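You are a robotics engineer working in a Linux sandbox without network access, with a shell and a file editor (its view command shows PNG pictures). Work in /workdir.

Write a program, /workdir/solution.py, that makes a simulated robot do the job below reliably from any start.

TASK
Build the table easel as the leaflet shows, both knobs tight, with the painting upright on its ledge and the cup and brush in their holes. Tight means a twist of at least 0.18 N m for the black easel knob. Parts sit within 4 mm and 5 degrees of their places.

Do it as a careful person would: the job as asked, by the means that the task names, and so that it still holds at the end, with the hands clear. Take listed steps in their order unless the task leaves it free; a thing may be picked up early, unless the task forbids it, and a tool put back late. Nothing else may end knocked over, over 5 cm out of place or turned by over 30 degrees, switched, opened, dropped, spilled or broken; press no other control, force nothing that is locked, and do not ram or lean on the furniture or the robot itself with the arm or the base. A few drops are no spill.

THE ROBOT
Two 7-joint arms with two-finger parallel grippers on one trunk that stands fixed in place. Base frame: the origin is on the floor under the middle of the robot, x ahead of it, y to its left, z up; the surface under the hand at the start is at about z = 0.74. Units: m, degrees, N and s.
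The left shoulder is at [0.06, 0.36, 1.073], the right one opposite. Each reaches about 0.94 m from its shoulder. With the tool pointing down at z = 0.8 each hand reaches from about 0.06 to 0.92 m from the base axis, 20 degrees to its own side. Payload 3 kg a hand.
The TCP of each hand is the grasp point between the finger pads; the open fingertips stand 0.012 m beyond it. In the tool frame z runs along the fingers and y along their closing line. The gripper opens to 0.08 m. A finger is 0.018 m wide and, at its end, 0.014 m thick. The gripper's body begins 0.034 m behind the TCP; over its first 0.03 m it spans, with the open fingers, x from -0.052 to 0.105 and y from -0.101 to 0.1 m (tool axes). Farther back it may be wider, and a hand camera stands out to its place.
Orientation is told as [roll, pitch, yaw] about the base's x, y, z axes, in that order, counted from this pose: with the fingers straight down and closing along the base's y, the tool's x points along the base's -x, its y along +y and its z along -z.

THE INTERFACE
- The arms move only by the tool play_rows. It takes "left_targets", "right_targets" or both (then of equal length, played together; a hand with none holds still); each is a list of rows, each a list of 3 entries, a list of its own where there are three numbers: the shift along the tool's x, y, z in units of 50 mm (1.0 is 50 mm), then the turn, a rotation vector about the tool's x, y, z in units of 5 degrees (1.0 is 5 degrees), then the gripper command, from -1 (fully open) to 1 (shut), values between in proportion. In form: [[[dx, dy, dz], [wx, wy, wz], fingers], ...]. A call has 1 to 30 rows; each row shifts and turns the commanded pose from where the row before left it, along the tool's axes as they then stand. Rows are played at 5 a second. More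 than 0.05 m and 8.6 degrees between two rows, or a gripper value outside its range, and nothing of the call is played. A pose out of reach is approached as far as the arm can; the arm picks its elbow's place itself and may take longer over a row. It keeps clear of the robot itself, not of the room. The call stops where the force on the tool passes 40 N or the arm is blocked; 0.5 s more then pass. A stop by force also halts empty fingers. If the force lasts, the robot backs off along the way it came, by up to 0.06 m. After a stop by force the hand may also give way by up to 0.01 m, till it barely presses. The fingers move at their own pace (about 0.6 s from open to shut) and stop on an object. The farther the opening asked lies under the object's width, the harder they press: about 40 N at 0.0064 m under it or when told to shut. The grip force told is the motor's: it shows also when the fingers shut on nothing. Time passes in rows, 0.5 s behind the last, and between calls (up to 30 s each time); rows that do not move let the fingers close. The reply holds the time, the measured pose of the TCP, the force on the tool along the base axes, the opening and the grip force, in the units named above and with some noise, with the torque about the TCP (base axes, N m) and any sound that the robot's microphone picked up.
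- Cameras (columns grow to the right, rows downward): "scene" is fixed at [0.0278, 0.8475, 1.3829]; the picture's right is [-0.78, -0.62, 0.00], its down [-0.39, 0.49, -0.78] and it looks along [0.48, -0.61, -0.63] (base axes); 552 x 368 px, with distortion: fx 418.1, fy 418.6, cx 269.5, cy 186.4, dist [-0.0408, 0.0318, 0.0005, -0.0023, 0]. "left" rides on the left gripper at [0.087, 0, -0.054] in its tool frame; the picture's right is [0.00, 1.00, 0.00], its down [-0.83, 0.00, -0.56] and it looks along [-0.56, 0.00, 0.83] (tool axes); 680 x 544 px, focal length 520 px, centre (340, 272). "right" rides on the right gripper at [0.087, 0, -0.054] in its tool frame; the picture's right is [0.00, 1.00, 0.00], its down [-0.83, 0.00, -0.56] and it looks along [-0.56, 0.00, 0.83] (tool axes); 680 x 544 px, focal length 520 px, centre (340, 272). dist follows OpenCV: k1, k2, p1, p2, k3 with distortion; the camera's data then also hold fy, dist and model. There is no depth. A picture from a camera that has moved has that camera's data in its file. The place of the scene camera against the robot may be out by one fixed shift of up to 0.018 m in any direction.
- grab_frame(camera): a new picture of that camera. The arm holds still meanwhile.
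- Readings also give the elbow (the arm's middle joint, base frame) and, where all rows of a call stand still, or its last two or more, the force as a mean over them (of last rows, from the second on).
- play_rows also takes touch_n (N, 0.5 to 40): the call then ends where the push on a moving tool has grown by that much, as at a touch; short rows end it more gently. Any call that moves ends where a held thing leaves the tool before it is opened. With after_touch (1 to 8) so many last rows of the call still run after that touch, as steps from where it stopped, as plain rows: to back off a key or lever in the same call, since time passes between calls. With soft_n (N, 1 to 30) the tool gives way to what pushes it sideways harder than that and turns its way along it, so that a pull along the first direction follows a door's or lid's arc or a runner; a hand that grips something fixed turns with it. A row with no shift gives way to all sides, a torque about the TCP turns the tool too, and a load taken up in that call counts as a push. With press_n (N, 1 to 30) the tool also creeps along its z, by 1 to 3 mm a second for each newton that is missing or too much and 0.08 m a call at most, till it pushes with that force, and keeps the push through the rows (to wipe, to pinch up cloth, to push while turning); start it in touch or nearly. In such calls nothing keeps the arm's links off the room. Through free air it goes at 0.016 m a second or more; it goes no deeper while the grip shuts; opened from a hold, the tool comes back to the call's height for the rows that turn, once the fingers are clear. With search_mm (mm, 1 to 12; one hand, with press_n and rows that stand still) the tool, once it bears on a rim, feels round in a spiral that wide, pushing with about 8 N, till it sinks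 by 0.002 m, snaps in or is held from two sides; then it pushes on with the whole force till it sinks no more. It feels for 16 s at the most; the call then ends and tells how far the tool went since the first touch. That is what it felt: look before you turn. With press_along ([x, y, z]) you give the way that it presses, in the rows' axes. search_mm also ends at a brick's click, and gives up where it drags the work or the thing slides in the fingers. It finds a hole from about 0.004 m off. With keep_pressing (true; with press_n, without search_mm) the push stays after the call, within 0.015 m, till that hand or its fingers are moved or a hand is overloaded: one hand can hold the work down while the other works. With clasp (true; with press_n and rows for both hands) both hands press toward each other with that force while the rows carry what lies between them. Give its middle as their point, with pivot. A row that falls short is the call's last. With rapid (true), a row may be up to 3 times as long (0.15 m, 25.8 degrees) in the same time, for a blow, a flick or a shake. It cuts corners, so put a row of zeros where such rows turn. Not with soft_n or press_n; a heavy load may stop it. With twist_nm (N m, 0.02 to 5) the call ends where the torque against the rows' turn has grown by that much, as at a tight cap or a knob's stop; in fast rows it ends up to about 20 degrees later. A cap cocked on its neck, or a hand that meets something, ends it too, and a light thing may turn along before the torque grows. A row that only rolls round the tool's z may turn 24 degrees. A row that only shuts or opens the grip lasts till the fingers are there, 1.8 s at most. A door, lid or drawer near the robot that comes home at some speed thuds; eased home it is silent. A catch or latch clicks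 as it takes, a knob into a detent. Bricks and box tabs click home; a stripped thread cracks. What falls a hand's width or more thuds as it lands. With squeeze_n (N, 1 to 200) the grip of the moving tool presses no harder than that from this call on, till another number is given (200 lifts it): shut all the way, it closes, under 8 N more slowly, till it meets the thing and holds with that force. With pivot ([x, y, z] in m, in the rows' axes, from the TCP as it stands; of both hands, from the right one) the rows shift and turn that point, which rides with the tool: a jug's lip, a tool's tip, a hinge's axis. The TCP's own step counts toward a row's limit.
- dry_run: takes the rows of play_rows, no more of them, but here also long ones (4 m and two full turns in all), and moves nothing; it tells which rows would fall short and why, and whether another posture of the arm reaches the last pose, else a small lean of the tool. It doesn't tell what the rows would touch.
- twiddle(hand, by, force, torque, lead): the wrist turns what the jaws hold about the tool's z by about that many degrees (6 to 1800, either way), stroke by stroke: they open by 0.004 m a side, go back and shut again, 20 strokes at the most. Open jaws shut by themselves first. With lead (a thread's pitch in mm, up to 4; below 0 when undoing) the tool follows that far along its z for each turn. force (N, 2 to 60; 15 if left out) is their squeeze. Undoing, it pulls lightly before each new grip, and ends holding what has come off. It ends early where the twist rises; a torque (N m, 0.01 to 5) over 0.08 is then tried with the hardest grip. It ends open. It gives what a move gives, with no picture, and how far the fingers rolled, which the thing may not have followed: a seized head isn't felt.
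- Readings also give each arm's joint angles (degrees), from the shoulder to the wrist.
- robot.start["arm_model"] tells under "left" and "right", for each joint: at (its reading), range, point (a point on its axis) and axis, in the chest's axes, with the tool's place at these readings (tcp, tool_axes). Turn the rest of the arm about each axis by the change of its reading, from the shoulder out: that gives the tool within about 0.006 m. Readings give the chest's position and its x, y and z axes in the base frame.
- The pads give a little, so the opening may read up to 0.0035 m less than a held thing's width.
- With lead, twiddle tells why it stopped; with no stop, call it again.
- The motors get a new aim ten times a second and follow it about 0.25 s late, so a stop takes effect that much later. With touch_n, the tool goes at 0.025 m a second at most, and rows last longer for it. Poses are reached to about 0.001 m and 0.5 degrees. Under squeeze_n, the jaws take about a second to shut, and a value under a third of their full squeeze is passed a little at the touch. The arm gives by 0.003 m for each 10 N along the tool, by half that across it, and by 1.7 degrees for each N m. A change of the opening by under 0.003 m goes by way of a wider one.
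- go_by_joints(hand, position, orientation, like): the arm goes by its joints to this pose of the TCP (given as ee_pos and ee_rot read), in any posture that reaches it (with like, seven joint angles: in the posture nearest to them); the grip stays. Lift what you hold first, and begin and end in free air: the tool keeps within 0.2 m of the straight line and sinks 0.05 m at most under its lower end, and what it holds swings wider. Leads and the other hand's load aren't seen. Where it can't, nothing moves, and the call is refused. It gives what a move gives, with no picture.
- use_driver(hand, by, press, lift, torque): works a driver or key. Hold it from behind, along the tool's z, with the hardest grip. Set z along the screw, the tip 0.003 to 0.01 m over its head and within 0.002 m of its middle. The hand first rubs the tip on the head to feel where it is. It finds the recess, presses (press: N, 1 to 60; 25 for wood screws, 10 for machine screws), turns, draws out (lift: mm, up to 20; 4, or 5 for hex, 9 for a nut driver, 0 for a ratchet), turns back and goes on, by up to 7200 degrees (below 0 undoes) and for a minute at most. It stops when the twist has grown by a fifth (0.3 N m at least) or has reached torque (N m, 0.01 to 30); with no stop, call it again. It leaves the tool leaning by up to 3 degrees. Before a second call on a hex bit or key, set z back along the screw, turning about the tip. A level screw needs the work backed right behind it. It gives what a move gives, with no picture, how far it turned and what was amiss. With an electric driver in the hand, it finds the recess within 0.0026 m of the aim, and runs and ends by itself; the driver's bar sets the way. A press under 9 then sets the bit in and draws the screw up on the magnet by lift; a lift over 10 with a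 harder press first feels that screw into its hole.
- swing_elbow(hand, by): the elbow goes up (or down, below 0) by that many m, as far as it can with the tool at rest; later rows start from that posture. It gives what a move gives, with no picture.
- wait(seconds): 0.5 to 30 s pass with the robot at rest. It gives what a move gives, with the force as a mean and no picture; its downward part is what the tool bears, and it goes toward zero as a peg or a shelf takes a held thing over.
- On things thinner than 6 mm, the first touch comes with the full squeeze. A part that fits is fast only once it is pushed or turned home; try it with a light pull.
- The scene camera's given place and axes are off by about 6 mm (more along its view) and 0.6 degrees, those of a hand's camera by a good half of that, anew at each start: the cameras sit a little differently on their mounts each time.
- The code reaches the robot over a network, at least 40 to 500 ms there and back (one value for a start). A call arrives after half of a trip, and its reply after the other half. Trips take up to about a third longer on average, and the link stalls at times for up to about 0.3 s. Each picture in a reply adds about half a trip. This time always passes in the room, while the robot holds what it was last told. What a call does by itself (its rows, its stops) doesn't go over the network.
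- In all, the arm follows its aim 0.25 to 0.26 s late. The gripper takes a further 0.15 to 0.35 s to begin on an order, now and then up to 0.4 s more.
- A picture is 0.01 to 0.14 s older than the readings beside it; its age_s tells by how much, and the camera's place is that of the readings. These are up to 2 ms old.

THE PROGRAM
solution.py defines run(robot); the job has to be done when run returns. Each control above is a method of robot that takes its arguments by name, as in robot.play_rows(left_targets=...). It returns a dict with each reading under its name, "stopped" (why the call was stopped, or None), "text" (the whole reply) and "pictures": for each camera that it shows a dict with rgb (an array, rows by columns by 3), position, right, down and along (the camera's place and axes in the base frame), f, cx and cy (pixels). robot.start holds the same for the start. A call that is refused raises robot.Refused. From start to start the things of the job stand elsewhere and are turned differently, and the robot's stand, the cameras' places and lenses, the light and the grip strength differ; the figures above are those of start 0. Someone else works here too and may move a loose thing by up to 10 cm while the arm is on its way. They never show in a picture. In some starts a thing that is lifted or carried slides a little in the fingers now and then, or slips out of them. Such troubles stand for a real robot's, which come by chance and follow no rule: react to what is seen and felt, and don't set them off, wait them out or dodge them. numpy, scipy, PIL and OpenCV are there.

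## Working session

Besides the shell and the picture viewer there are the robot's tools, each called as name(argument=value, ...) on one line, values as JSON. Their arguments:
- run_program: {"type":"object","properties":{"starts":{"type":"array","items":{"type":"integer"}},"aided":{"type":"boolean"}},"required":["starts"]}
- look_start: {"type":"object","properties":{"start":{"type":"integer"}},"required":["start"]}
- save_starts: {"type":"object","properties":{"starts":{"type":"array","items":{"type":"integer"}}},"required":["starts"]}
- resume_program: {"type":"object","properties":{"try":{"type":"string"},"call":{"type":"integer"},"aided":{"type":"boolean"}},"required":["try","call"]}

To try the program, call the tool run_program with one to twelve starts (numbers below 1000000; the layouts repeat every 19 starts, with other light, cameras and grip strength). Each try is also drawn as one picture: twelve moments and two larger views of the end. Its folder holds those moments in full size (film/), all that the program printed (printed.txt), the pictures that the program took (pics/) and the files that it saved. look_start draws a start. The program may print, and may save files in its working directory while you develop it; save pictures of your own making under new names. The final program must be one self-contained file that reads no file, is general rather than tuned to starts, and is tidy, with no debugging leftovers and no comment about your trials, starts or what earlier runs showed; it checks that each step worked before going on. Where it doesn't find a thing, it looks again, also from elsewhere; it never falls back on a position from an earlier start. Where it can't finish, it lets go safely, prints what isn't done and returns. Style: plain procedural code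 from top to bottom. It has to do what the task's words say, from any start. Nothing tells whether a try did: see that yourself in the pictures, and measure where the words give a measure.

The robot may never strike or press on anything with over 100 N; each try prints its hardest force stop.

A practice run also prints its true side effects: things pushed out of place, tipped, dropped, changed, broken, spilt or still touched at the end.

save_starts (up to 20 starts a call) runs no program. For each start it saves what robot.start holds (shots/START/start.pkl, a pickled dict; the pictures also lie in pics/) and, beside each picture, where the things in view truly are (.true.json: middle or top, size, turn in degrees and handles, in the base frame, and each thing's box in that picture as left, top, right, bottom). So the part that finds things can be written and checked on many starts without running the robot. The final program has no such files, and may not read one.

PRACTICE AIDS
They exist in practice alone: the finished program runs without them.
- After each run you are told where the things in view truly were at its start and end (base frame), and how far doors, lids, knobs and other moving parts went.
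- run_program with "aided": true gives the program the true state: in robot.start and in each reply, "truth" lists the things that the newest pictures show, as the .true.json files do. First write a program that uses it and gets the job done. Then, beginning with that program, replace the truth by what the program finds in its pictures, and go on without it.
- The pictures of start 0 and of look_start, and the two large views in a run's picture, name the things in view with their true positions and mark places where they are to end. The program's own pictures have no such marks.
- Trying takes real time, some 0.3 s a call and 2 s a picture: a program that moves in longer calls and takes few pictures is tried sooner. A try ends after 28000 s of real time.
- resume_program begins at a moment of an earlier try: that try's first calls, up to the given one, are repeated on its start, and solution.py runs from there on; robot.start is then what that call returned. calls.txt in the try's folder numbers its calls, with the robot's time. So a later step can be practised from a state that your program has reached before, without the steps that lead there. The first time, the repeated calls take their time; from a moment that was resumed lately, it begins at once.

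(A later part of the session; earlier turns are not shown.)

```bash
cd /workdir; cat src/80_work.py src/90_run.py
```

```text
# ---------------------------------------------------------------- handling the parts

def pick(hand, name, grip, station):
    """Grips a part and lifts it; where the fingertips have to go near to the ground, they feel for it first."""
    _, at, width, _ = station
    set_grip(hand, width)
    travel(hand, shifted(at, 0.04 * Z))
    settle(hand, shifted(at, 0.04 * Z), MM)
    pose, quality = refined(kind_of(name), state["poses"][name], [look(hand)], spread_of(1.5, 1.5), parts_now([name]))
    print("    last look %.2f" % quality, (apply(pose, SHAPES[kind_of(name)]["middle"]) - apply(state["poses"][name], SHAPES[kind_of(name)]["middle"])) / MM)  #DBG
    expect(name, quality > 0.4)
    if nudge(hand, -0.034 * Z, 0.004, touch_n=5):
        nudge(hand, 0.05 * Z, 0.008)
        expect(name, False)
    depths = np.arange(0, 6, 0.25) * MM
    blocked = finger_room(np.array([shifted(at, -depth * Z) for depth in depths]), width, bodies_of(parts_now([name]))) < 0
    spare = depths[blocked.argmax()]
    if feel(hand, (at[2, 3] - tool(hand)[2, 3] - blocked.any() * (spare + 3 * MM)) * Z, 3):
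        at = shifted(at, np.clip(tool(hand)[2, 3] + max(spare, MM) - at[2, 3], -3 * MM, 3 * MM) * Z)
    settle(hand, at, 0.8 * MM)
    set_grip(hand, 0)
    print("    pick", name, "width %.1f" % (opening(hand) / MM), p6(inverse(at) @ tool(hand)), "dz %.1f" % ((at - station[1])[2, 3] / MM), spare / MM)  #DBG
    if not -3.5 * MM < opening(hand) - grip["width"] < 1.5 * MM:
        set_grip(hand, width)
        nudge(hand, 0.05 * Z, 0.008)
        expect(name, False)
    state["bite"][hand] = opening(hand)
    held = inverse(tool(hand)) @ shifted(state["poses"].pop(name), (at - station[1])[:3, 3])
    state["held"][hand] = name, shifted(held, -Y * (held @ grip["tool"])[1, 3])
    nudge(hand, 0.04 * Z, 0.008)


def release(hand, name, width, out):
    """Lets go of the part, which is known by this name from now on, and draws back."""
    state["poses"][name] = tool(hand) @ state["held"].pop(hand)[1]
    set_grip(hand, width)
    nudge(hand, out, 0.01)


def put_down(hand, spot, station):
    name, grip = state["held"][hand]
    at = nearest_spin(name, spot, station[1] @ grip) @ inverse(grip)
    travel(hand, shifted(at, 0.02 * Z))
    settle(hand, shifted(at, 0.02 * Z), MM)
    nudge(hand, -0.014 * Z, 0.004, touch_n=3) or feel(hand, -0.012 * Z, 2, 0.6 * MM)
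    print("    put_down", name, p6(inverse(at) @ tool(hand)))  #DBG
    release(hand, name, station[2], 0.05 * Z)


def set_aside(hand):
    """Lays the part in a hand down in a free spot."""
    name, grip = state["held"][hand][0], grip_now(hand)
    attitudes = [lying["rotation"] for lying in RESTS[kind_of(name)][:kind_of(name) not in ("brush", "painting")]] + FALLEN[kind_of(name)]
    for attitude in attitudes:
        options = [(stations(kind_of(name), spot, [grip], bodies_of(parts_now([name])), Z, [0.024])[hand][0], spot) for spot in resting_spots(name, attitude)]
        station, spot = min(options, key=lambda option: option[0][0], default=((np.inf,), None))
        if np.isfinite(station[0]):
            return put_down(hand, spot, station)
    nudge(hand, (state["table"] - tool(hand)[2, 3]) * Z, 0.004, touch_n=3)
    release(hand, name, min(0.08, opening(hand) + 0.02), 0.05 * Z)
    state["missing"].add(name)


def nearest_spin(name, pose, now):
    """Of the poses that are the same for a symmetric part, the one nearest to another."""
    count = SPINS.get(kind_of(name), 1)
    angle = yaw_of(pose[:3, :3].T @ now[:3, 0])
    return pose @ frame(rotation=turn(Z, angle if count > 2 else 180 * round(angle / 180) * (count - 1)))


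def guide_moves(goal):
    """For each upright that guides a part, the move from its place on the base to where it stands."""
    return [state["poses"][guide] @ inverse(PLACES[guide]["pose"]) for guide in PLACES[goal]["on"]] or [state["poses"]["base"]]


def gate_of(goal):
    """The pose at which a part enters its place, as its guides stand, and the way in."""
    place, moves = PLACES[goal], guide_moves(goal)
    gate = shifted(place["pose"], -place["way"] * place["entry"])
    if len(moves) == 1:
        return moves[0] @ gate, moves[0][:3, :3] @ place["way"]
    ends = [apply(move @ gate, end) for move, end in zip(moves, ENDS)]
    return frame(np.mean(ends, axis=0), turn(Z, yaw_of(ends[1] - ends[0]))), -Z


def mouths_of(goal):
    """The poses from which a part enters. One that spans both uprights goes in aslant, one end after the other;
    the first end then draws its upright along."""
    (gate, way), moves = gate_of(goal), guide_moves(goal)
    if len(moves) == 1:
        return [gate]
    aslant, nominal = gate @ frame(rotation=turn(Y, -2.4)), shifted(PLACES[goal]["pose"], PLACES[goal]["entry"] * Z)
    shifts = [apply(move @ nominal, end) - apply(aslant, end) for move, end in zip(moves, ENDS)]
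    return [shifted(aslant, shift - (kind_of(goal) == "slat") * gate[:3, 0] * (gate[:3, 0] @ shift)) for shift in shifts]


def hold_at(hand, goal, pose, within=0.45 * MM):
    """Brings the part in a hand to a pose close by, minding most the end that goes in first."""
    grip = state["held"][hand][1]
    settle(hand, nearest_spin(goal, pose, load_pose(hand)) @ inverse(grip), within, apply(grip, lead_points(goal)))


def bring(hand, goal, station):
    """Carries the part to just before its place and measures how it sits in the hand."""
    grip, (gate, way) = state["held"][hand][1], gate_of(goal)
    gate = nearest_spin(goal, gate, station[1] @ grip) @ inverse(grip)
    travel(hand, shifted(gate, state["poses"]["base"][:3, :3] @ PLACES[goal]["hover"]))
    (measure_knob if kind_of(goal) == "knob" else measure_load)(hand, goal)
    park(other(hand))


KNOB_TWIST, PITCH, STROKE, KNOB_STROKES = 0.35, 1.2 * MM, 270, 7
HOPS = np.array([(0, 0), (0, 0), (0.7, 0), (-0.7, 0), (0, 0.7), (0, -0.7)]) * MM


def depth_of(hand, goal):
    gate, way = gate_of(goal)
    return (load_pose(hand)[:3, 3] - gate[:3, 3]) @ way


def draw_together(hand, goal, mouth):
    """The ledge's weight spreads the uprights: the rail, on one stud, pushes them along until they resist.
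    Returns the pose at which its other hole is then over the other stud."""
    along = state["poses"]["base"][:3, 0]
    hold_at(hand, goal, shifted(mouth, 2 * MM * Z), 0.8 * MM)
    feel(hand, 0.013 * along, 2)
    status("drawn", hand)  #DBG
    return shifted(mouth, along * ((load_pose(hand) - mouth)[:3, 3] @ along - 2.5 * MM))


def enter(hand, goal):
    """Feels the part into its place, with small hops where it lands on the rim; tells whether it went in."""
    way = gate_of(goal)[1]
    across = state["poses"]["base"][:3, :3] @ align(-Z, PLACES[goal]["way"])[:, :2]
    for end, mouth in enumerate(mouths_of(goal)):
        if end and kind_of(goal) == "rail":
            mouth = draw_together(hand, goal, mouth)
        for hop in HOPS:
            hold_at(hand, goal, shifted(mouth, across @ hop - way * 2 * MM))
            feel(hand, way * 7.5 * MM, 1.5)
            status("hop %s" % (hop / MM), hand)  #DBG
            if (load_pose(hand) - mouth)[:3, 3] @ way > 3 * MM:
                break
            nudge(hand, -way * 2.5 * MM, 2 * MM)
        else:
            nudge(hand, -way * 0.012, 3 * MM)
            return False
    return True


def slide_home(hand, goal, short):
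    """Slides the entered part on, to its place or to short of it; returns how far it still has to go."""
    gate, way = gate_of(goal)
    left = lambda: PLACES[goal]["entry"] - depth_of(hand, goal)
    if kind_of(goal) == "rail":
        gate = shifted(state["poses"]["base"] @ PLACES[goal]["pose"], -way * PLACES[goal]["entry"])
    if len(PLACES[goal]["on"]) == 2:
        hold_at(hand, goal, shifted(gate, way * depth_of(hand, goal)), 0.8 * MM)
    if left() > short + 5 * MM:
        nudge(hand, way * (left() - short - 4 * MM), 2.5 * MM, touch_n=4)
        if PLACES[goal]["entry"] > 0.03:
            hold_at(hand, goal, shifted(gate, way * depth_of(hand, goal)), 0.8 * MM)
        status("slide", hand)  #DBG
    feel(hand, way * (left() - short + 3 * MM * (short == 0)), 4)
    status("home", hand)  #DBG
    return left()


def weight_on(hand):
    return -call("wait", seconds=1.0)[hand + "_mean force"][2]


def catch_thread(hand, goal):
    """Sets the knob on its stud; tells whether a light pull shows that the thread has caught."""
    gate, free = gate_of(goal)[0], weight_on(hand)
    for hop in HOPS[1:]:
        hold_at(hand, goal, shifted(gate, 2.3 * tool(hand)[:3, :2] @ hop + 3 * MM * Z), 0.6 * MM)
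        feel(hand, -7 * MM * Z, 2)
        status("stud %s" % (hop / MM), hand)  #DBG
        nudge(hand, 3.5 * MM * Z, MM)
        if weight_on(hand) > free + 0.7:
            feel(hand, -5 * MM * Z, 3)
            return True
    nudge(hand, 0.008 * Z)
    return False


def rolled(hand, degrees):
    """Poses that roll the tool about its own axis."""
    count = int(abs(degrees) / 23) + 1
    return [state["aim"][hand] @ frame(rotation=turn(Z, degrees * (k + 1) / count)) for k in range(count)]


def run_down(hand):
    """Runs the caught knob down most of its thread, in long strokes with a light grip."""
    sense = np.sign(arm_chain(hand, joints(hand)[None])[1][0, 6] @ tool(hand)[:3, 2])
    for _ in range(KNOB_STROKES):
        back = rolled(hand, sense * (EASY_POSTURE[6] - joints(hand)[6]) - STROKE / 2)
        if set_grip(hand, 0.036, back + [shifted(back[-1], -PITCH * STROKE / 360 * Z)]) or set_grip(hand, 0.0245, rolled(hand, STROKE)):
            raise RuntimeError("the hand was stopped while it turned the knob")
        status("stroke %s %s" % (joints(hand)[6], tz("knob")), hand)  #DBG
    set_grip(hand, 0.036, rolled(hand, -STROKE / 2))


def tighten(hand):
    """Turns the knob on until a new grip no longer moves it before the twist has risen; tells whether it is tight."""
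    for _ in range(8):
        reply = call("twiddle", hand=hand, by=1800, lead=PITCH / MM, torque=KNOB_TWIST, force=40)
        state["aim"][hand] = tool(hand)
        status("twiddle %s %s" % (reply["fingers rolled"], reply["stopped"]), hand)  #DBG
        if "torque asked for" in (reply["stopped"] or "") and abs(reply["fingers rolled"]) < 20:
            return True
    return False


def fit_knob(hand, goal, station):
    bring(hand, goal, station)
    if not catch_thread(hand, goal):
        raise RuntimeError("the knob does not catch on its stud")
    centre = load_pose(hand)[:3, 3]
    release(hand, goal, 0.042, 0 * Z)
    settle(hand, posed(centre + 0.016 * Z, spin_and_lean(tool(hand))[0]), MM)
    checkpoint("caught")  #DBG
    run_down(hand)
    tight = tighten(hand)
    set_grip(hand, 0.045)
    nudge(hand, 0.03 * Z, 0.01)
    state["poses"][goal] = guide_moves(goal)[0] @ PLACES[goal]["pose"]
    if not tight:
        raise RuntimeError("the knob does not get tight")


def fit_part(hand, goal, station):
    bring(hand, goal, station)
    if not enter(hand, goal):
        raise RuntimeError(f"the {kind_of(goal)} does not go in")
    slide_home(hand, goal, station[3])
    way = gate_of(goal)[1]
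    release(hand, goal, station[2], -way * (PLACES[goal]["entry"] - station[3] + 0.012))
    state["poses"][goal] = shifted(state["poses"][goal], way * station[3]) @ PLACES[goal]["tips"]


def misfit(goal):
    """How far (m) and by what angle (degrees) a part is seen to be off its place."""
    pose, model = state["poses"][goal], SHAPES[kind_of(goal)]
    wanted = nearest_spin(goal, state["poses"]["base"] @ PLACES[goal]["pose"] @ PLACES[goal]["tips"], pose)
    return np.linalg.norm(apply(pose, model["middle"]) - apply(wanted, model["middle"])), gap(pose, wanted)[1]


def check_seat(hand, goal):
    """Looks whether a part sits in its place; if not, it counts as loose again."""
    views = easel_views(hand, goal, goal, state["poses"][goal], 0.8 * MM)
    quality = refit(goal, views, spread_of(1.5, 1.5))
    note_fit(views)  #DBG
    true_state(goal)  #DBG
    distance, angle = misfit(goal)
    print("    seat %.1f mm %.1f deg" % (distance / MM, angle))  #DBG
    if quality < 0.45 or distance > 5 * MM or angle > 6:
        state["poses"][goal + " astray"] = state["poses"].pop(goal)
        expect(goal + " astray", quality > 0.7)
        raise RuntimeError(f"the {kind_of(goal)} does not sit in its place")
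    state["poses"][goal][2, 3] = (state["poses"]["base"] @ PLACES[goal]["pose"])[2, 3]


# ---------------------------------------------------------------- the job

KIT = ["base", "small_tray", "long_tray", "leaflet", "ledge", "rail", "upright 1", "upright 2", "slat 1", "slat 2", "slat 3",
       "painting", "brace 1", "brace 2", "peg 1", "peg 2", "brush", "cup", "knob 1", "knob 2"]


def calibrate(views):
    """Fits the cameras' mounts, and the base, to pictures of the base."""
    for _ in range(2):
        base = state["poses"]["base"]
        base = state["poses"]["base"] = frame((*base[:2, 3], state["table"]), turn(Z, yaw_of(base[:3, 0])))
        move, _, _ = fit([("base", base)], views, pivot_of("base", base), spread_of([3, 3, 0.01], [0.01, 0.01, 1]),
                         parts_now(["base"]), calibrate=True, search=False)
        state["poses"]["base"] = move @ base
    print("    mounts", *[p6(state["mount"][hand]) for hand in HANDS], p6(state["poses"]["base"]))  #DBG


def survey():
    for hand in HANDS:
        nudge(hand, Z * (1.2 - tool(hand)[2, 3]), 0.045)
    views = overview()
    state["top"] = table_top(views)
    for name in KIT:
        boxed = kind_of(name) in ("slat", "painting", "brace", "peg", "brush")
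        pose, value = search(name, views, apply(state["poses"]["small_tray"], SHAPES["small_tray"]["corners"]) if boxed else None)
        state["poses"][name] = pose
        print("   ", name, "%.2f" % value, p6(pose)) if value < 0.5 else 0  #DBG
        if name == "base":
            calibrate(views)
    for hand in HANDS[::-1]:
        park(other(hand))
        spots = viewpoints(hand, apply(state["poses"]["base"], SHAPES["base"]["middle"]), (0.3,), (15, 45))
        seen = [view["tool"] for view in views if view["hand"] == hand]
        while spots and len(seen) < 8:
            _, spot = spots.pop(np.argmax([min(gap(spot, pose)[1] for pose in seen) - 25 * cost for cost, spot in spots]))
            if go(hand, spot):
                seen.append(spot)
                views.append(look(hand))
    calibrate(views)
    for name in KIT[1:]:
        kind = kind_of(name)
        state["poses"][name], _ = refined(kind, state["poses"][name], views, spread_of(2, [*RESTS[kind][0]["loose"], 1.5]), parts_now([name]))
    print(*["%s %s" % (name, p6(pose)) for name, pose in state["poses"].items()], sep="\n", file=open("survey.txt", "w"))  #DBG


def fetch(goal):
    """Takes up a part for a place, in a grip that suits the place; returns the hand and its station there."""
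    kind = kind_of(goal)
    for hand in list(state["held"]):
        station = end_stations(goal, [grip_now(hand)])[hand][0]
        if np.isfinite(station[0]):
            return hand, station
        set_aside(hand)
    for _ in range(4):
        _, name, hand, *_ = plan([name for name in state["poses"] if kind_of(name) == kind and name not in PLACES], goal)
        park(other(hand))
        look_at(hand, name)
        cost, name, hand, grip, start, end, spot = plan([name], goal)
        print("  plan %.1f" % cost, name, hand, p6(grip["tool"]), "relay" if spot is not None else "", "drop %.0f" % (end[3] / MM))  #DBG
        if not np.isfinite(cost):
            break
        park(other(hand))
        pick(hand, name, grip, start)
        if spot is None:
            return hand, end
        put_down(hand, spot, end)
        checkpoint("relay " + goal)  #DBG
    raise RuntimeError(f"no grip takes the {kind} to its place")


def back_off():
    """After a mishap: opens the empty hands a little and takes both out of the way."""
    for hand in sorted(HANDS, key=lambda hand: hand in state["held"]):
        if hand not in state["held"]:
            set_grip(hand, min(0.08, opening(hand) + 0.01))
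        if not go(hand, parked(hand)):
            nudge(hand, 0.05 * Z, 0.004, touch_n=8)
            park(hand)


def take_step(goal):
    """Puts one part in its place, and starts over after a mishap; tells whether it is done."""
    for _ in range(5):
        try:
            for name in sorted(state["missing"]):
                find(name)
            if goal not in state["poses"]:
                hand, station = fetch(goal)
                (fit_knob if kind_of(goal) == "knob" else fit_part)(hand, goal, station)
                state["worker"] = hand
            check_seat(state["worker"], goal)
            checkpoint("done " + goal)  #DBG
            return True
        except (RuntimeError, state["robot"].Refused) as trouble:
            print(f"{goal}: {trouble}")
            checkpoint("trouble")  #DBG
            DBG["troubles"] = DBG.get("troubles", []) + [str(trouble)]  #DBG
            if DBG["troubles"][-3:] == [str(trouble)] * 3 or "no grip" in str(trouble) or "to be found" in str(trouble): return False  #DBG
            if "not go in" not in str(trouble) and "not catch" not in str(trouble):
                back_off()
    return False


def run(robot):
    start_up(robot)
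    steps = list(PLACES)
    try:
        survey()
        checkpoint("survey")  #DBG
        while steps and take_step(steps[0]):
            steps.pop(0)
        for hand in list(state["held"]):
            set_aside(hand)
        back_off()
    except (RuntimeError, robot.Refused) as trouble:
        print("Stopped:", trouble)
    print("Not done: " + ", ".join(steps) if steps else "The easel is built.")
```

```bash
cd /workdir; cat dev/build.py dev/dbg.py dev/env.py dev/ed.py dev/r.sh dev/t_plan.py dev/t_sv.py dev/tj.py dev/x_a.py dev/x_s.py dev/t_lay.py; ls runs; nproc; free -m
```

```text
import sys,glob,re
def text(extra=None,final=False):
    s=''.join(open(f).read() for f in sorted(glob.glob('/workdir/src/*.py')))
    if final: s=''.join(l for l in s.splitlines(True) if '#DBG' not in l)
    if extra: s+='\n\n'+''.join(open(e).read()+'\n' for e in extra)
    return s
if __name__=='__main__':
    a=sys.argv[1:]
    if a==['final']: open('/workdir/solution.py','w').write(text(final=True))
    else: open('/workdir/solution.py','w').write(text(['/workdir/dev/dbg.py']+a))
import pickle
import warnings; warnings.simplefilter("ignore")
np.set_printoptions(precision=2,suppress=True,linewidth=200)
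def load(f):
    r=pickle.load(open(f,'rb')); h=[k for k in r['pictures'] if k!='scene'][0]
    return view_from(r['pictures'][h],h,r.get('opening',0.08))
def use_start(i):
    import types
    d=pickle.load(open('/workdir/shots/%d/start.pkl'%(i%19),'rb'))
    start_up(types.SimpleNamespace(start=d))
    return d
def draw(view,parts,others=(),z=2,crop=False,pad=25,size=None,fingers=False):
    im=view['rgb'][...,::-1].astype(np.uint8)
    px=project(view,visible_edges(view,parts,others)[0])[0] if parts else np.zeros((0,2))
    x0=y0=0
    if crop and len(px):
        c=(px.min(0)+px.max(0))/2; s=int((px.max(0)-px.min(0)).max()+2*pad); s=min(s,680)
        x0,y0=int(c[0]-s/2),int(c[1]-s/2)
        im=cv2.warpAffine(im,np.float32([[1,0,-x0],[0,1,-y0]]),(s,s)); z=(size or 480)/s
    im=cv2.resize(im,None,fx=z,fy=z,interpolation=cv2.INTER_CUBIC)
    for p in px: cv2.circle(im,tuple(int(round(v*16)) for v in ((p-(x0,y0)+0.5)*z-0.5)),14,(255,255,0),-1,cv2.LINE_AA,4)
    if fingers:
        for pose,pieces,g in view['screens'][:2]+view['screens'][4:]:
            for pc in pieces:
                for a,b in pc['edges']:
                    q=(project(view,apply(pose,[a,b]))[0]-(x0,y0)+0.5)*z
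                    cv2.line(im,tuple(q[0].astype(int).tolist()),tuple(q[1].astype(int).tolist()),(255,0,255),1)
    if crop: im=cv2.resize(im,(size or 480,size or 480))
    return np.ascontiguousarray(im[::-1,::-1])
def sheet(ims,cols,out):
    ims=list(ims)
    while len(ims)%cols: ims.append(ims[0]*0)
    cv2.imwrite(out,np.vstack([np.hstack(ims[i:i+cols]) for i in range(0,len(ims),cols)]))
def p6(T):
    return np.r_[T[:3,3]*1000,Rotation.from_matrix(T[:3,:3]).as_euler('xyz',degrees=True)]
import time; DBG={'n':0,'v':0,'t0':time.time()}
def note_call(name,arguments,reply):
    DBG['n']+=1
    r=state['read']
    with open('log.txt','a') as f:
        a={k:(len(v) if k.endswith('targets') else v) for k,v in arguments.items()}
        f.write('%d %s %s -> %s\n'%(DBG['n'],name,a,reply.get('stopped')))
        for h in HANDS:
            if h+'_targets' in arguments or arguments.get('hand')==h:
                f.write('    %s %s F%s T%s w%.1f g%.0f q%s\n'%(h,np.array(r[h+'_ee_pos'])*1000,r[h+'_ee_rot'],r[h+'_wrist_force'],r[h+'_wrist_torque'],r[h+'_grip_width']*1000,r[h+'_gripper_force'],r[h+'_joint angles']) if 0 else '    %s %s %s F%s T%s w%.1f g%.0f q%s\n'%(h,np.array(r[h+'_ee_pos'])*1000,r[h+'_ee_rot'],r[h+'_wrist_force'],r[h+'_wrist_torque'],r[h+'_grip_width']*1000,r[h+'_gripper_force'],r[h+'_joint angles']))
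    with open('texts.txt','a') as f: f.write('## %d\n%s\n'%(DBG['n'],reply.get('text')))
def keep_view(view):
    DBG['v']+=1; view['id']=DBG['v']
    d={k:v for k,v in view.items() if k not in('rgb','tone')}; d['rgb']=view['rgb'].astype(np.uint8); d['bracket']=state['bracket']; d['mount']=dict(state['mount']); d['call']=DBG['n']
    d['poses']=dict(state['poses']); d['held']=dict(state['held']); d['read']={k:v for k,v in state['read'].items() if k not in ('pictures','text','arm_model','truth')}
    pickle.dump(d,open('v%03d.pkl'%DBG['v'],'wb'))
def loadv(f,mount=False):
    d=pickle.load(open(f,'rb')); d['tone']=cv2.GaussianBlur(np.sqrt(d['rgb']+np.float32(10)),(0,0),0.7); state['bracket']=d['bracket']
    if mount: state['mount']=dict(d['mount'])
    d.setdefault('size',(680,544)); d.setdefault('screens',[(d['tool']@p,FINGER,1.5*MM) for p in finger_poses(d['opening'])])
    return d
def truth_of(i):
    import json
    th={}
    for c in ['scene','left','right']:
        for t in json.load(open(f'/workdir/shots/{i%19}/pics/000_{c}.true.json'))['things']: th[(t['name'],tuple(t['centre']))]=t
    names={'easel base':'base','easel upright':'upright','easel brace':'brace','red ledge peg':'peg','easel ledge':'ledge','easel slat':'slat','easel top rail':'rail','flower painting':'painting','teal dipper':'cup','purple brush':'brush','black easel knob':'knob'}
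    return [(names[t['name']],np.array(t['centre']),t['yaw'],t['tilt']) for t in th.values()]
def note_fit(views):
    for v in views:
        im=draw(v,parts_now(),z=1.5); cv2.imwrite('f%03d.jpg'%v['id'],im)
        pickle.dump({'given':v['given'],'poses':dict(state['poses']),'held':dict(state['held']),'parts':parts_now()},open('f%03d.pkl'%v['id'],'wb'))
def checkpoint(label,**extra):
    d={k:v for k,v in state.items() if k not in('robot',)}; d['read']={k:v for k,v in d['read'].items() if k!='pictures'}
    pickle.dump((d,DBG['n'],DBG['v'],extra),open('c%04d.pkl'%DBG['n'],'wb')); import time
    print('== call %d %s t=%.0f cpu=%.0f real=%.0f'%(DBG['n'],label,state['read']['clock'],time.process_time(),time.time()-DBG['t0']))
def restore(robot,f):
    d,DBG['n'],DBG['v'],extra=pickle.load(open(f,'rb')); state.update(bite={h:d['read'][h+'_grip_width'] for h in HANDS},missing=set()); state.update(d); state['robot']=robot
    return extra
def status(tag,hand):
    r=state['read']; rel=inverse(state['poses']['base'])
    print('   ',tag,p6(rel@tool(hand)@state['held'][hand][1]) if hand in state['held'] else '','F',rel[:3,:3]@r[hand+'_wrist_force'],'T',rel[:3,:3]@r[hand+'_wrist_torque'],'w%.1f'%(opening(hand)/MM),'STOP' if r.get('stopped') else '',*[l for l in r['text'].split('\n') if 'sound' in l or 'hear' in l or 'search' in l])
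TN={'easel base':'base','easel upright':'upright','easel brace':'brace','red ledge peg':'peg','easel ledge':'ledge','easel slat':'slat','easel top rail':'rail','flower painting':'painting','teal dipper':'cup','purple brush':'brush','black easel knob':'knob'}
def true_state(goal):
    tr=state['read'].get('truth')
    if not tr: return
    tr=tr['things'] if isinstance(tr,dict) else tr
    b=[t for t in tr if t['name']=='easel base']
    B=frame(np.array(b[0]['centre'])-0.013*Z,turn(Z,b[0]['yaw'])) if b else state['poses']['base']
    want=apply(PLACES[goal]['pose'],SHAPES[kind_of(goal)]['middle'])
    c=[(np.linalg.norm(apply(inverse(B),t['centre'])-want),k) for k,t in enumerate(tr) if TN.get(t['name'])==kind_of(goal)]
    if c: t=tr[min(c)[1]]; print('    TRUE',goal,(apply(inverse(B),t['centre'])-want)*1000,'yaw',wrap(t['yaw']-yaw_of(B[:3,0])),'tilt',t['tilt'],'base err',p6(inverse(B)@state['poses']['base'])[[0,1,5]])
def note_dry(hand,reply):
    DBG['n']+=1
    with open('log.txt','a') as f: f.write('%d dry %s %s\n'%(DBG['n'],hand,reply['text']))
    if 'short' in reply['text']: print('    DRY',DBG['n'],reply['text'][:170])
def tz(kind):
    tr=state['read'].get('truth') or []; tr=tr['things'] if isinstance(tr,dict) else tr
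    return [(t['centre'],t['yaw'],t['tilt']) for t in tr if TN.get(t['name'])==kind]
import sys,re,glob,time; sys.path.insert(0,'/workdir/dev')
import build
exec(compile(build.text(['/workdir/dev/dbg.py']),'/workdir/dev/all_dump.py','exec'))
open('/workdir/dev/all_dump.py','w').write(build.text(['/workdir/dev/dbg.py']))
def sub(f,a,b,cnt=1):
    f='/workdir/src/'+[x for x in __import__('os').listdir('/workdir/src') if x.startswith(f)][0] if len(f)==2 else f
    s=open(f).read(); assert a in s,(f,a); open(f,'w').write(s.replace(a,b) if cnt==0 else s.replace(a,b,cnt))
def redef(f,name,new):
    """replace top-level def `name` by new text"""
    import re
    f='/workdir/src/'+[x for x in __import__('os').listdir('/workdir/src') if x.startswith(f)][0]
    s=open(f).read(); a=s.index('\ndef %s('%name)+1
    m=re.search(r'\n\n\n|\n*\Z',s[a:]); b=a+m.start()
    open(f,'w').write(s[:a]+new.strip('\n')+s[b:] if new.strip() else s[:a]+s[b:].lstrip('\n'))
#!/bin/bash
# r.sh RUN CALL first last
cd /workdir; printf "RESUME=('/workdir/runs/%s/c%04d.pkl',%s,%s)\n" $1 $2 $3 $4 > dev/x_res.py; python3 dev/build.py dev/x_a.py dev/x_res.py ${5:-dev/x_r.py}
from env import *
import time
def tl(P): return np.degrees(np.arccos(np.clip(-P[2,2],-1,1)))
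for i in map(int,sys.argv[1:]):
    use_start(i); state['poses'],_,state['top']=pickle.load(open(f'found{i}.pkl','rb'))
    P=state['poses']
    # settle heights as a calibrated survey would give them
    for n,p in P.items():
        k=kind_of(n); low=apply(p,SHAPES[k]['corners'])[:,2].min()
        lv=[0.74] if k in('base','small_tray','long_tray','leaflet') else [0.746] if k in('slat','brace','peg','brush','painting') else [0.752] if k=='upright' else [0.74,0.746,0.752]
        p[2,3]+=min(lv,key=lambda z:abs(z-(low-0.002)))-low
    print('start',i,p6(P['base'])[[0,1,5]].round()); t=time.time()
    for goal in PLACES:
        k=kind_of(goal); out=''
        for leg in range(3):
            names=[n for n in P if kind_of(n)==k and n not in PLACES]
            c,name,hand,grip,s,e,spot=plan(names,goal)
            if not np.isfinite(c): out+=' FAIL ends '+str({h:round(min(r[0] for r in DBG['ends'][h]),1) for h in HANDS})+str([{h:round(min(r[0] for r in st[h]),1) for h in HANDS} for st in DBG['starts'].values()]).replace('np.float64',''); name=names[0]; break
            first=c if leg==0 else first
            g=grip['tool']; out+=' | %.1f %s %s@%s w%.0f pick %.1f/t%.0f put %.1f/t%.0f%s'%(c,hand[0],name[-1],(g[:3,3]*1000).round().astype(int),grip['width']*1000,s[0],tl(s[1]),e[0],tl(e[1]),' drop%.0f'%(e[3]*1000) if e[3] else '')
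            if spot is None: break
            P[name]=spot
        del P[name]; P[goal]=P['base']@PLACES[goal]['pose']
        print('  %-9s'%goal[:9],out.replace('np.float64','')) if (len(sys.argv)<3 or 'FAIL' in out or first>3.5) else 0
    print('  %.0f s'%(time.time()-t))
from env import *
import resource,cProfile,pstats
run=sys.argv[1]; i=int(run.split('start')[1])
print('import',time.process_time(),resource.getrusage(0).ru_maxrss//1000)
use_start(i); vs=[loadv(f) for f in sorted(glob.glob(f'../runs/{run}/v*.pkl'))[:16]]
def f():
    views=vs[:8]; state['top']=table_top(views)
    for name in KIT:
        boxed = kind_of(name) in ("slat", "painting", "brace", "peg", "brush")
        DBG['verbose']=name in sys.argv[2:]
        pose, value = search(name, views, apply(state["poses"]["small_tray"], SHAPES["small_tray"]["corners"]) if boxed else None)
        state["poses"][name] = pose; print(name,'%.2f'%value,end='; ')
        if name == "base": calibrate(views)
    print('search',time.process_time(),resource.getrusage(0).ru_maxrss//1000)
    calibrate(vs)
    for name in KIT[1:]:
        kind = kind_of(name)
        state["poses"][name], _ = refined(kind, state["poses"][name], vs, spread_of(2, [*RESTS[kind][0]["loose"], 1.5]), parts_now([name]))
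if 'prof' in sys.argv: cProfile.run('f()','/tmp/p'); pstats.Stats('/tmp/p').sort_stats('tottime').print_stats(12)
else: f()
print('end',time.process_time(),resource.getrusage(0).ru_maxrss//1000,time.time()-DBG['t0'])
import sys,cv2,numpy as np
d,cols,scale=sys.argv[1],int(sys.argv[2]),float(sys.argv[3]); ims=[]
for n in sys.argv[4:]:
    im=cv2.imread('/workdir/runs/%s/f%03d.jpg'%(d,int(n))); im=cv2.resize(im,None,fx=scale,fy=scale,interpolation=cv2.INTER_AREA); cv2.putText(im,n,(3,16),0,0.6,(0,255,255),1); ims.append(im)
while len(ims)%cols: ims.append(ims[0]*0)
cv2.imwrite('/workdir/dev/a.png',np.vstack([np.hstack(ims[i:i+cols]) for i in range(0,len(ims),cols)]))
def steps(goals):
    for goal in goals:
        if not take_step(goal): print('GAVE UP',goal); return
def run(robot):
    start_up(robot); survey(); checkpoint('survey')
from env import *
ims=[]
for i in map(int,sys.argv[1:]):
    P,_,top=pickle.load(open(f'found{i}.pkl','rb'))
    im=np.full((400,600,3),255,np.uint8); s=lambda p:np.int32(np.c_[(0.75-p[:,1])*460,(1.02-p[:,0])*460])
    r,c=np.nonzero(top); cv2.polylines(im,[cv2.convexHull(s(MAP_CORNER+CELL*np.c_[r,c]))],True,(0,160,0))
    for n,p in P.items():
        for pc in SHAPES[kind_of(n)]['solids']: cv2.polylines(im,[cv2.convexHull(s(apply(p,pc['corners'])))],True,(0,0,255) if kind_of(n) in('knob','cup','painting','brush') else (160,160,160) if 'tray' in n else (0,0,0))
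    for x,y,r in HOLES: cv2.circle(im,tuple(s(apply(P['base'],np.array([[x,y,0]])*MM))[0].tolist()),3,(255,0,0) if y>0 else (0,160,255),-1)
    cv2.putText(im,str(i),(5,25),0,0.9,(0,0,0),2); ims.append(im)
sheet(ims,3,'a.png')
002_start1
003_start0
004_start0
005_start0
006_start0
007_start0
008_start1
008_start10
008_start2
008_start3
009_start0
009_start1
009_start10
009_start13
009_start14
009_start18
009_start2
009_start3
009_start4
009_start5
009_start7
009_start8
010_start2
011_start2
012_start2
013_start2
014_start2
015_start2
016_start2
017_start5
017_start8
018_start8
019_start5
019_start8
020_start8
021_start8
022_start8
023_start8
024_start8
025_start8
026_start8
027_start8
028_start8
029_start8
030_start8
031_start8
032_start8
033_start8
034_start8
035_start8
036_start8
037_start8
038_start8
039_start8
040_start1
040_start10
040_start11
040_start12
040_start13
040_start15
040_start16
040_start17
040_start3
040_start6
040_start7
040_start9
2
               total        used        free      shared  buff/cache   available
Mem:            3984         351        3442          13         413        3633
Swap:              0           0           0
```

```bash
cd /workdir/dev; export OMP_NUM_THREADS=1 OPENBLAS_NUM_THREADS=1; python3 t_lay.py 0 1 3 7 13 15 14 10 6
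```

```text
(no output)
```

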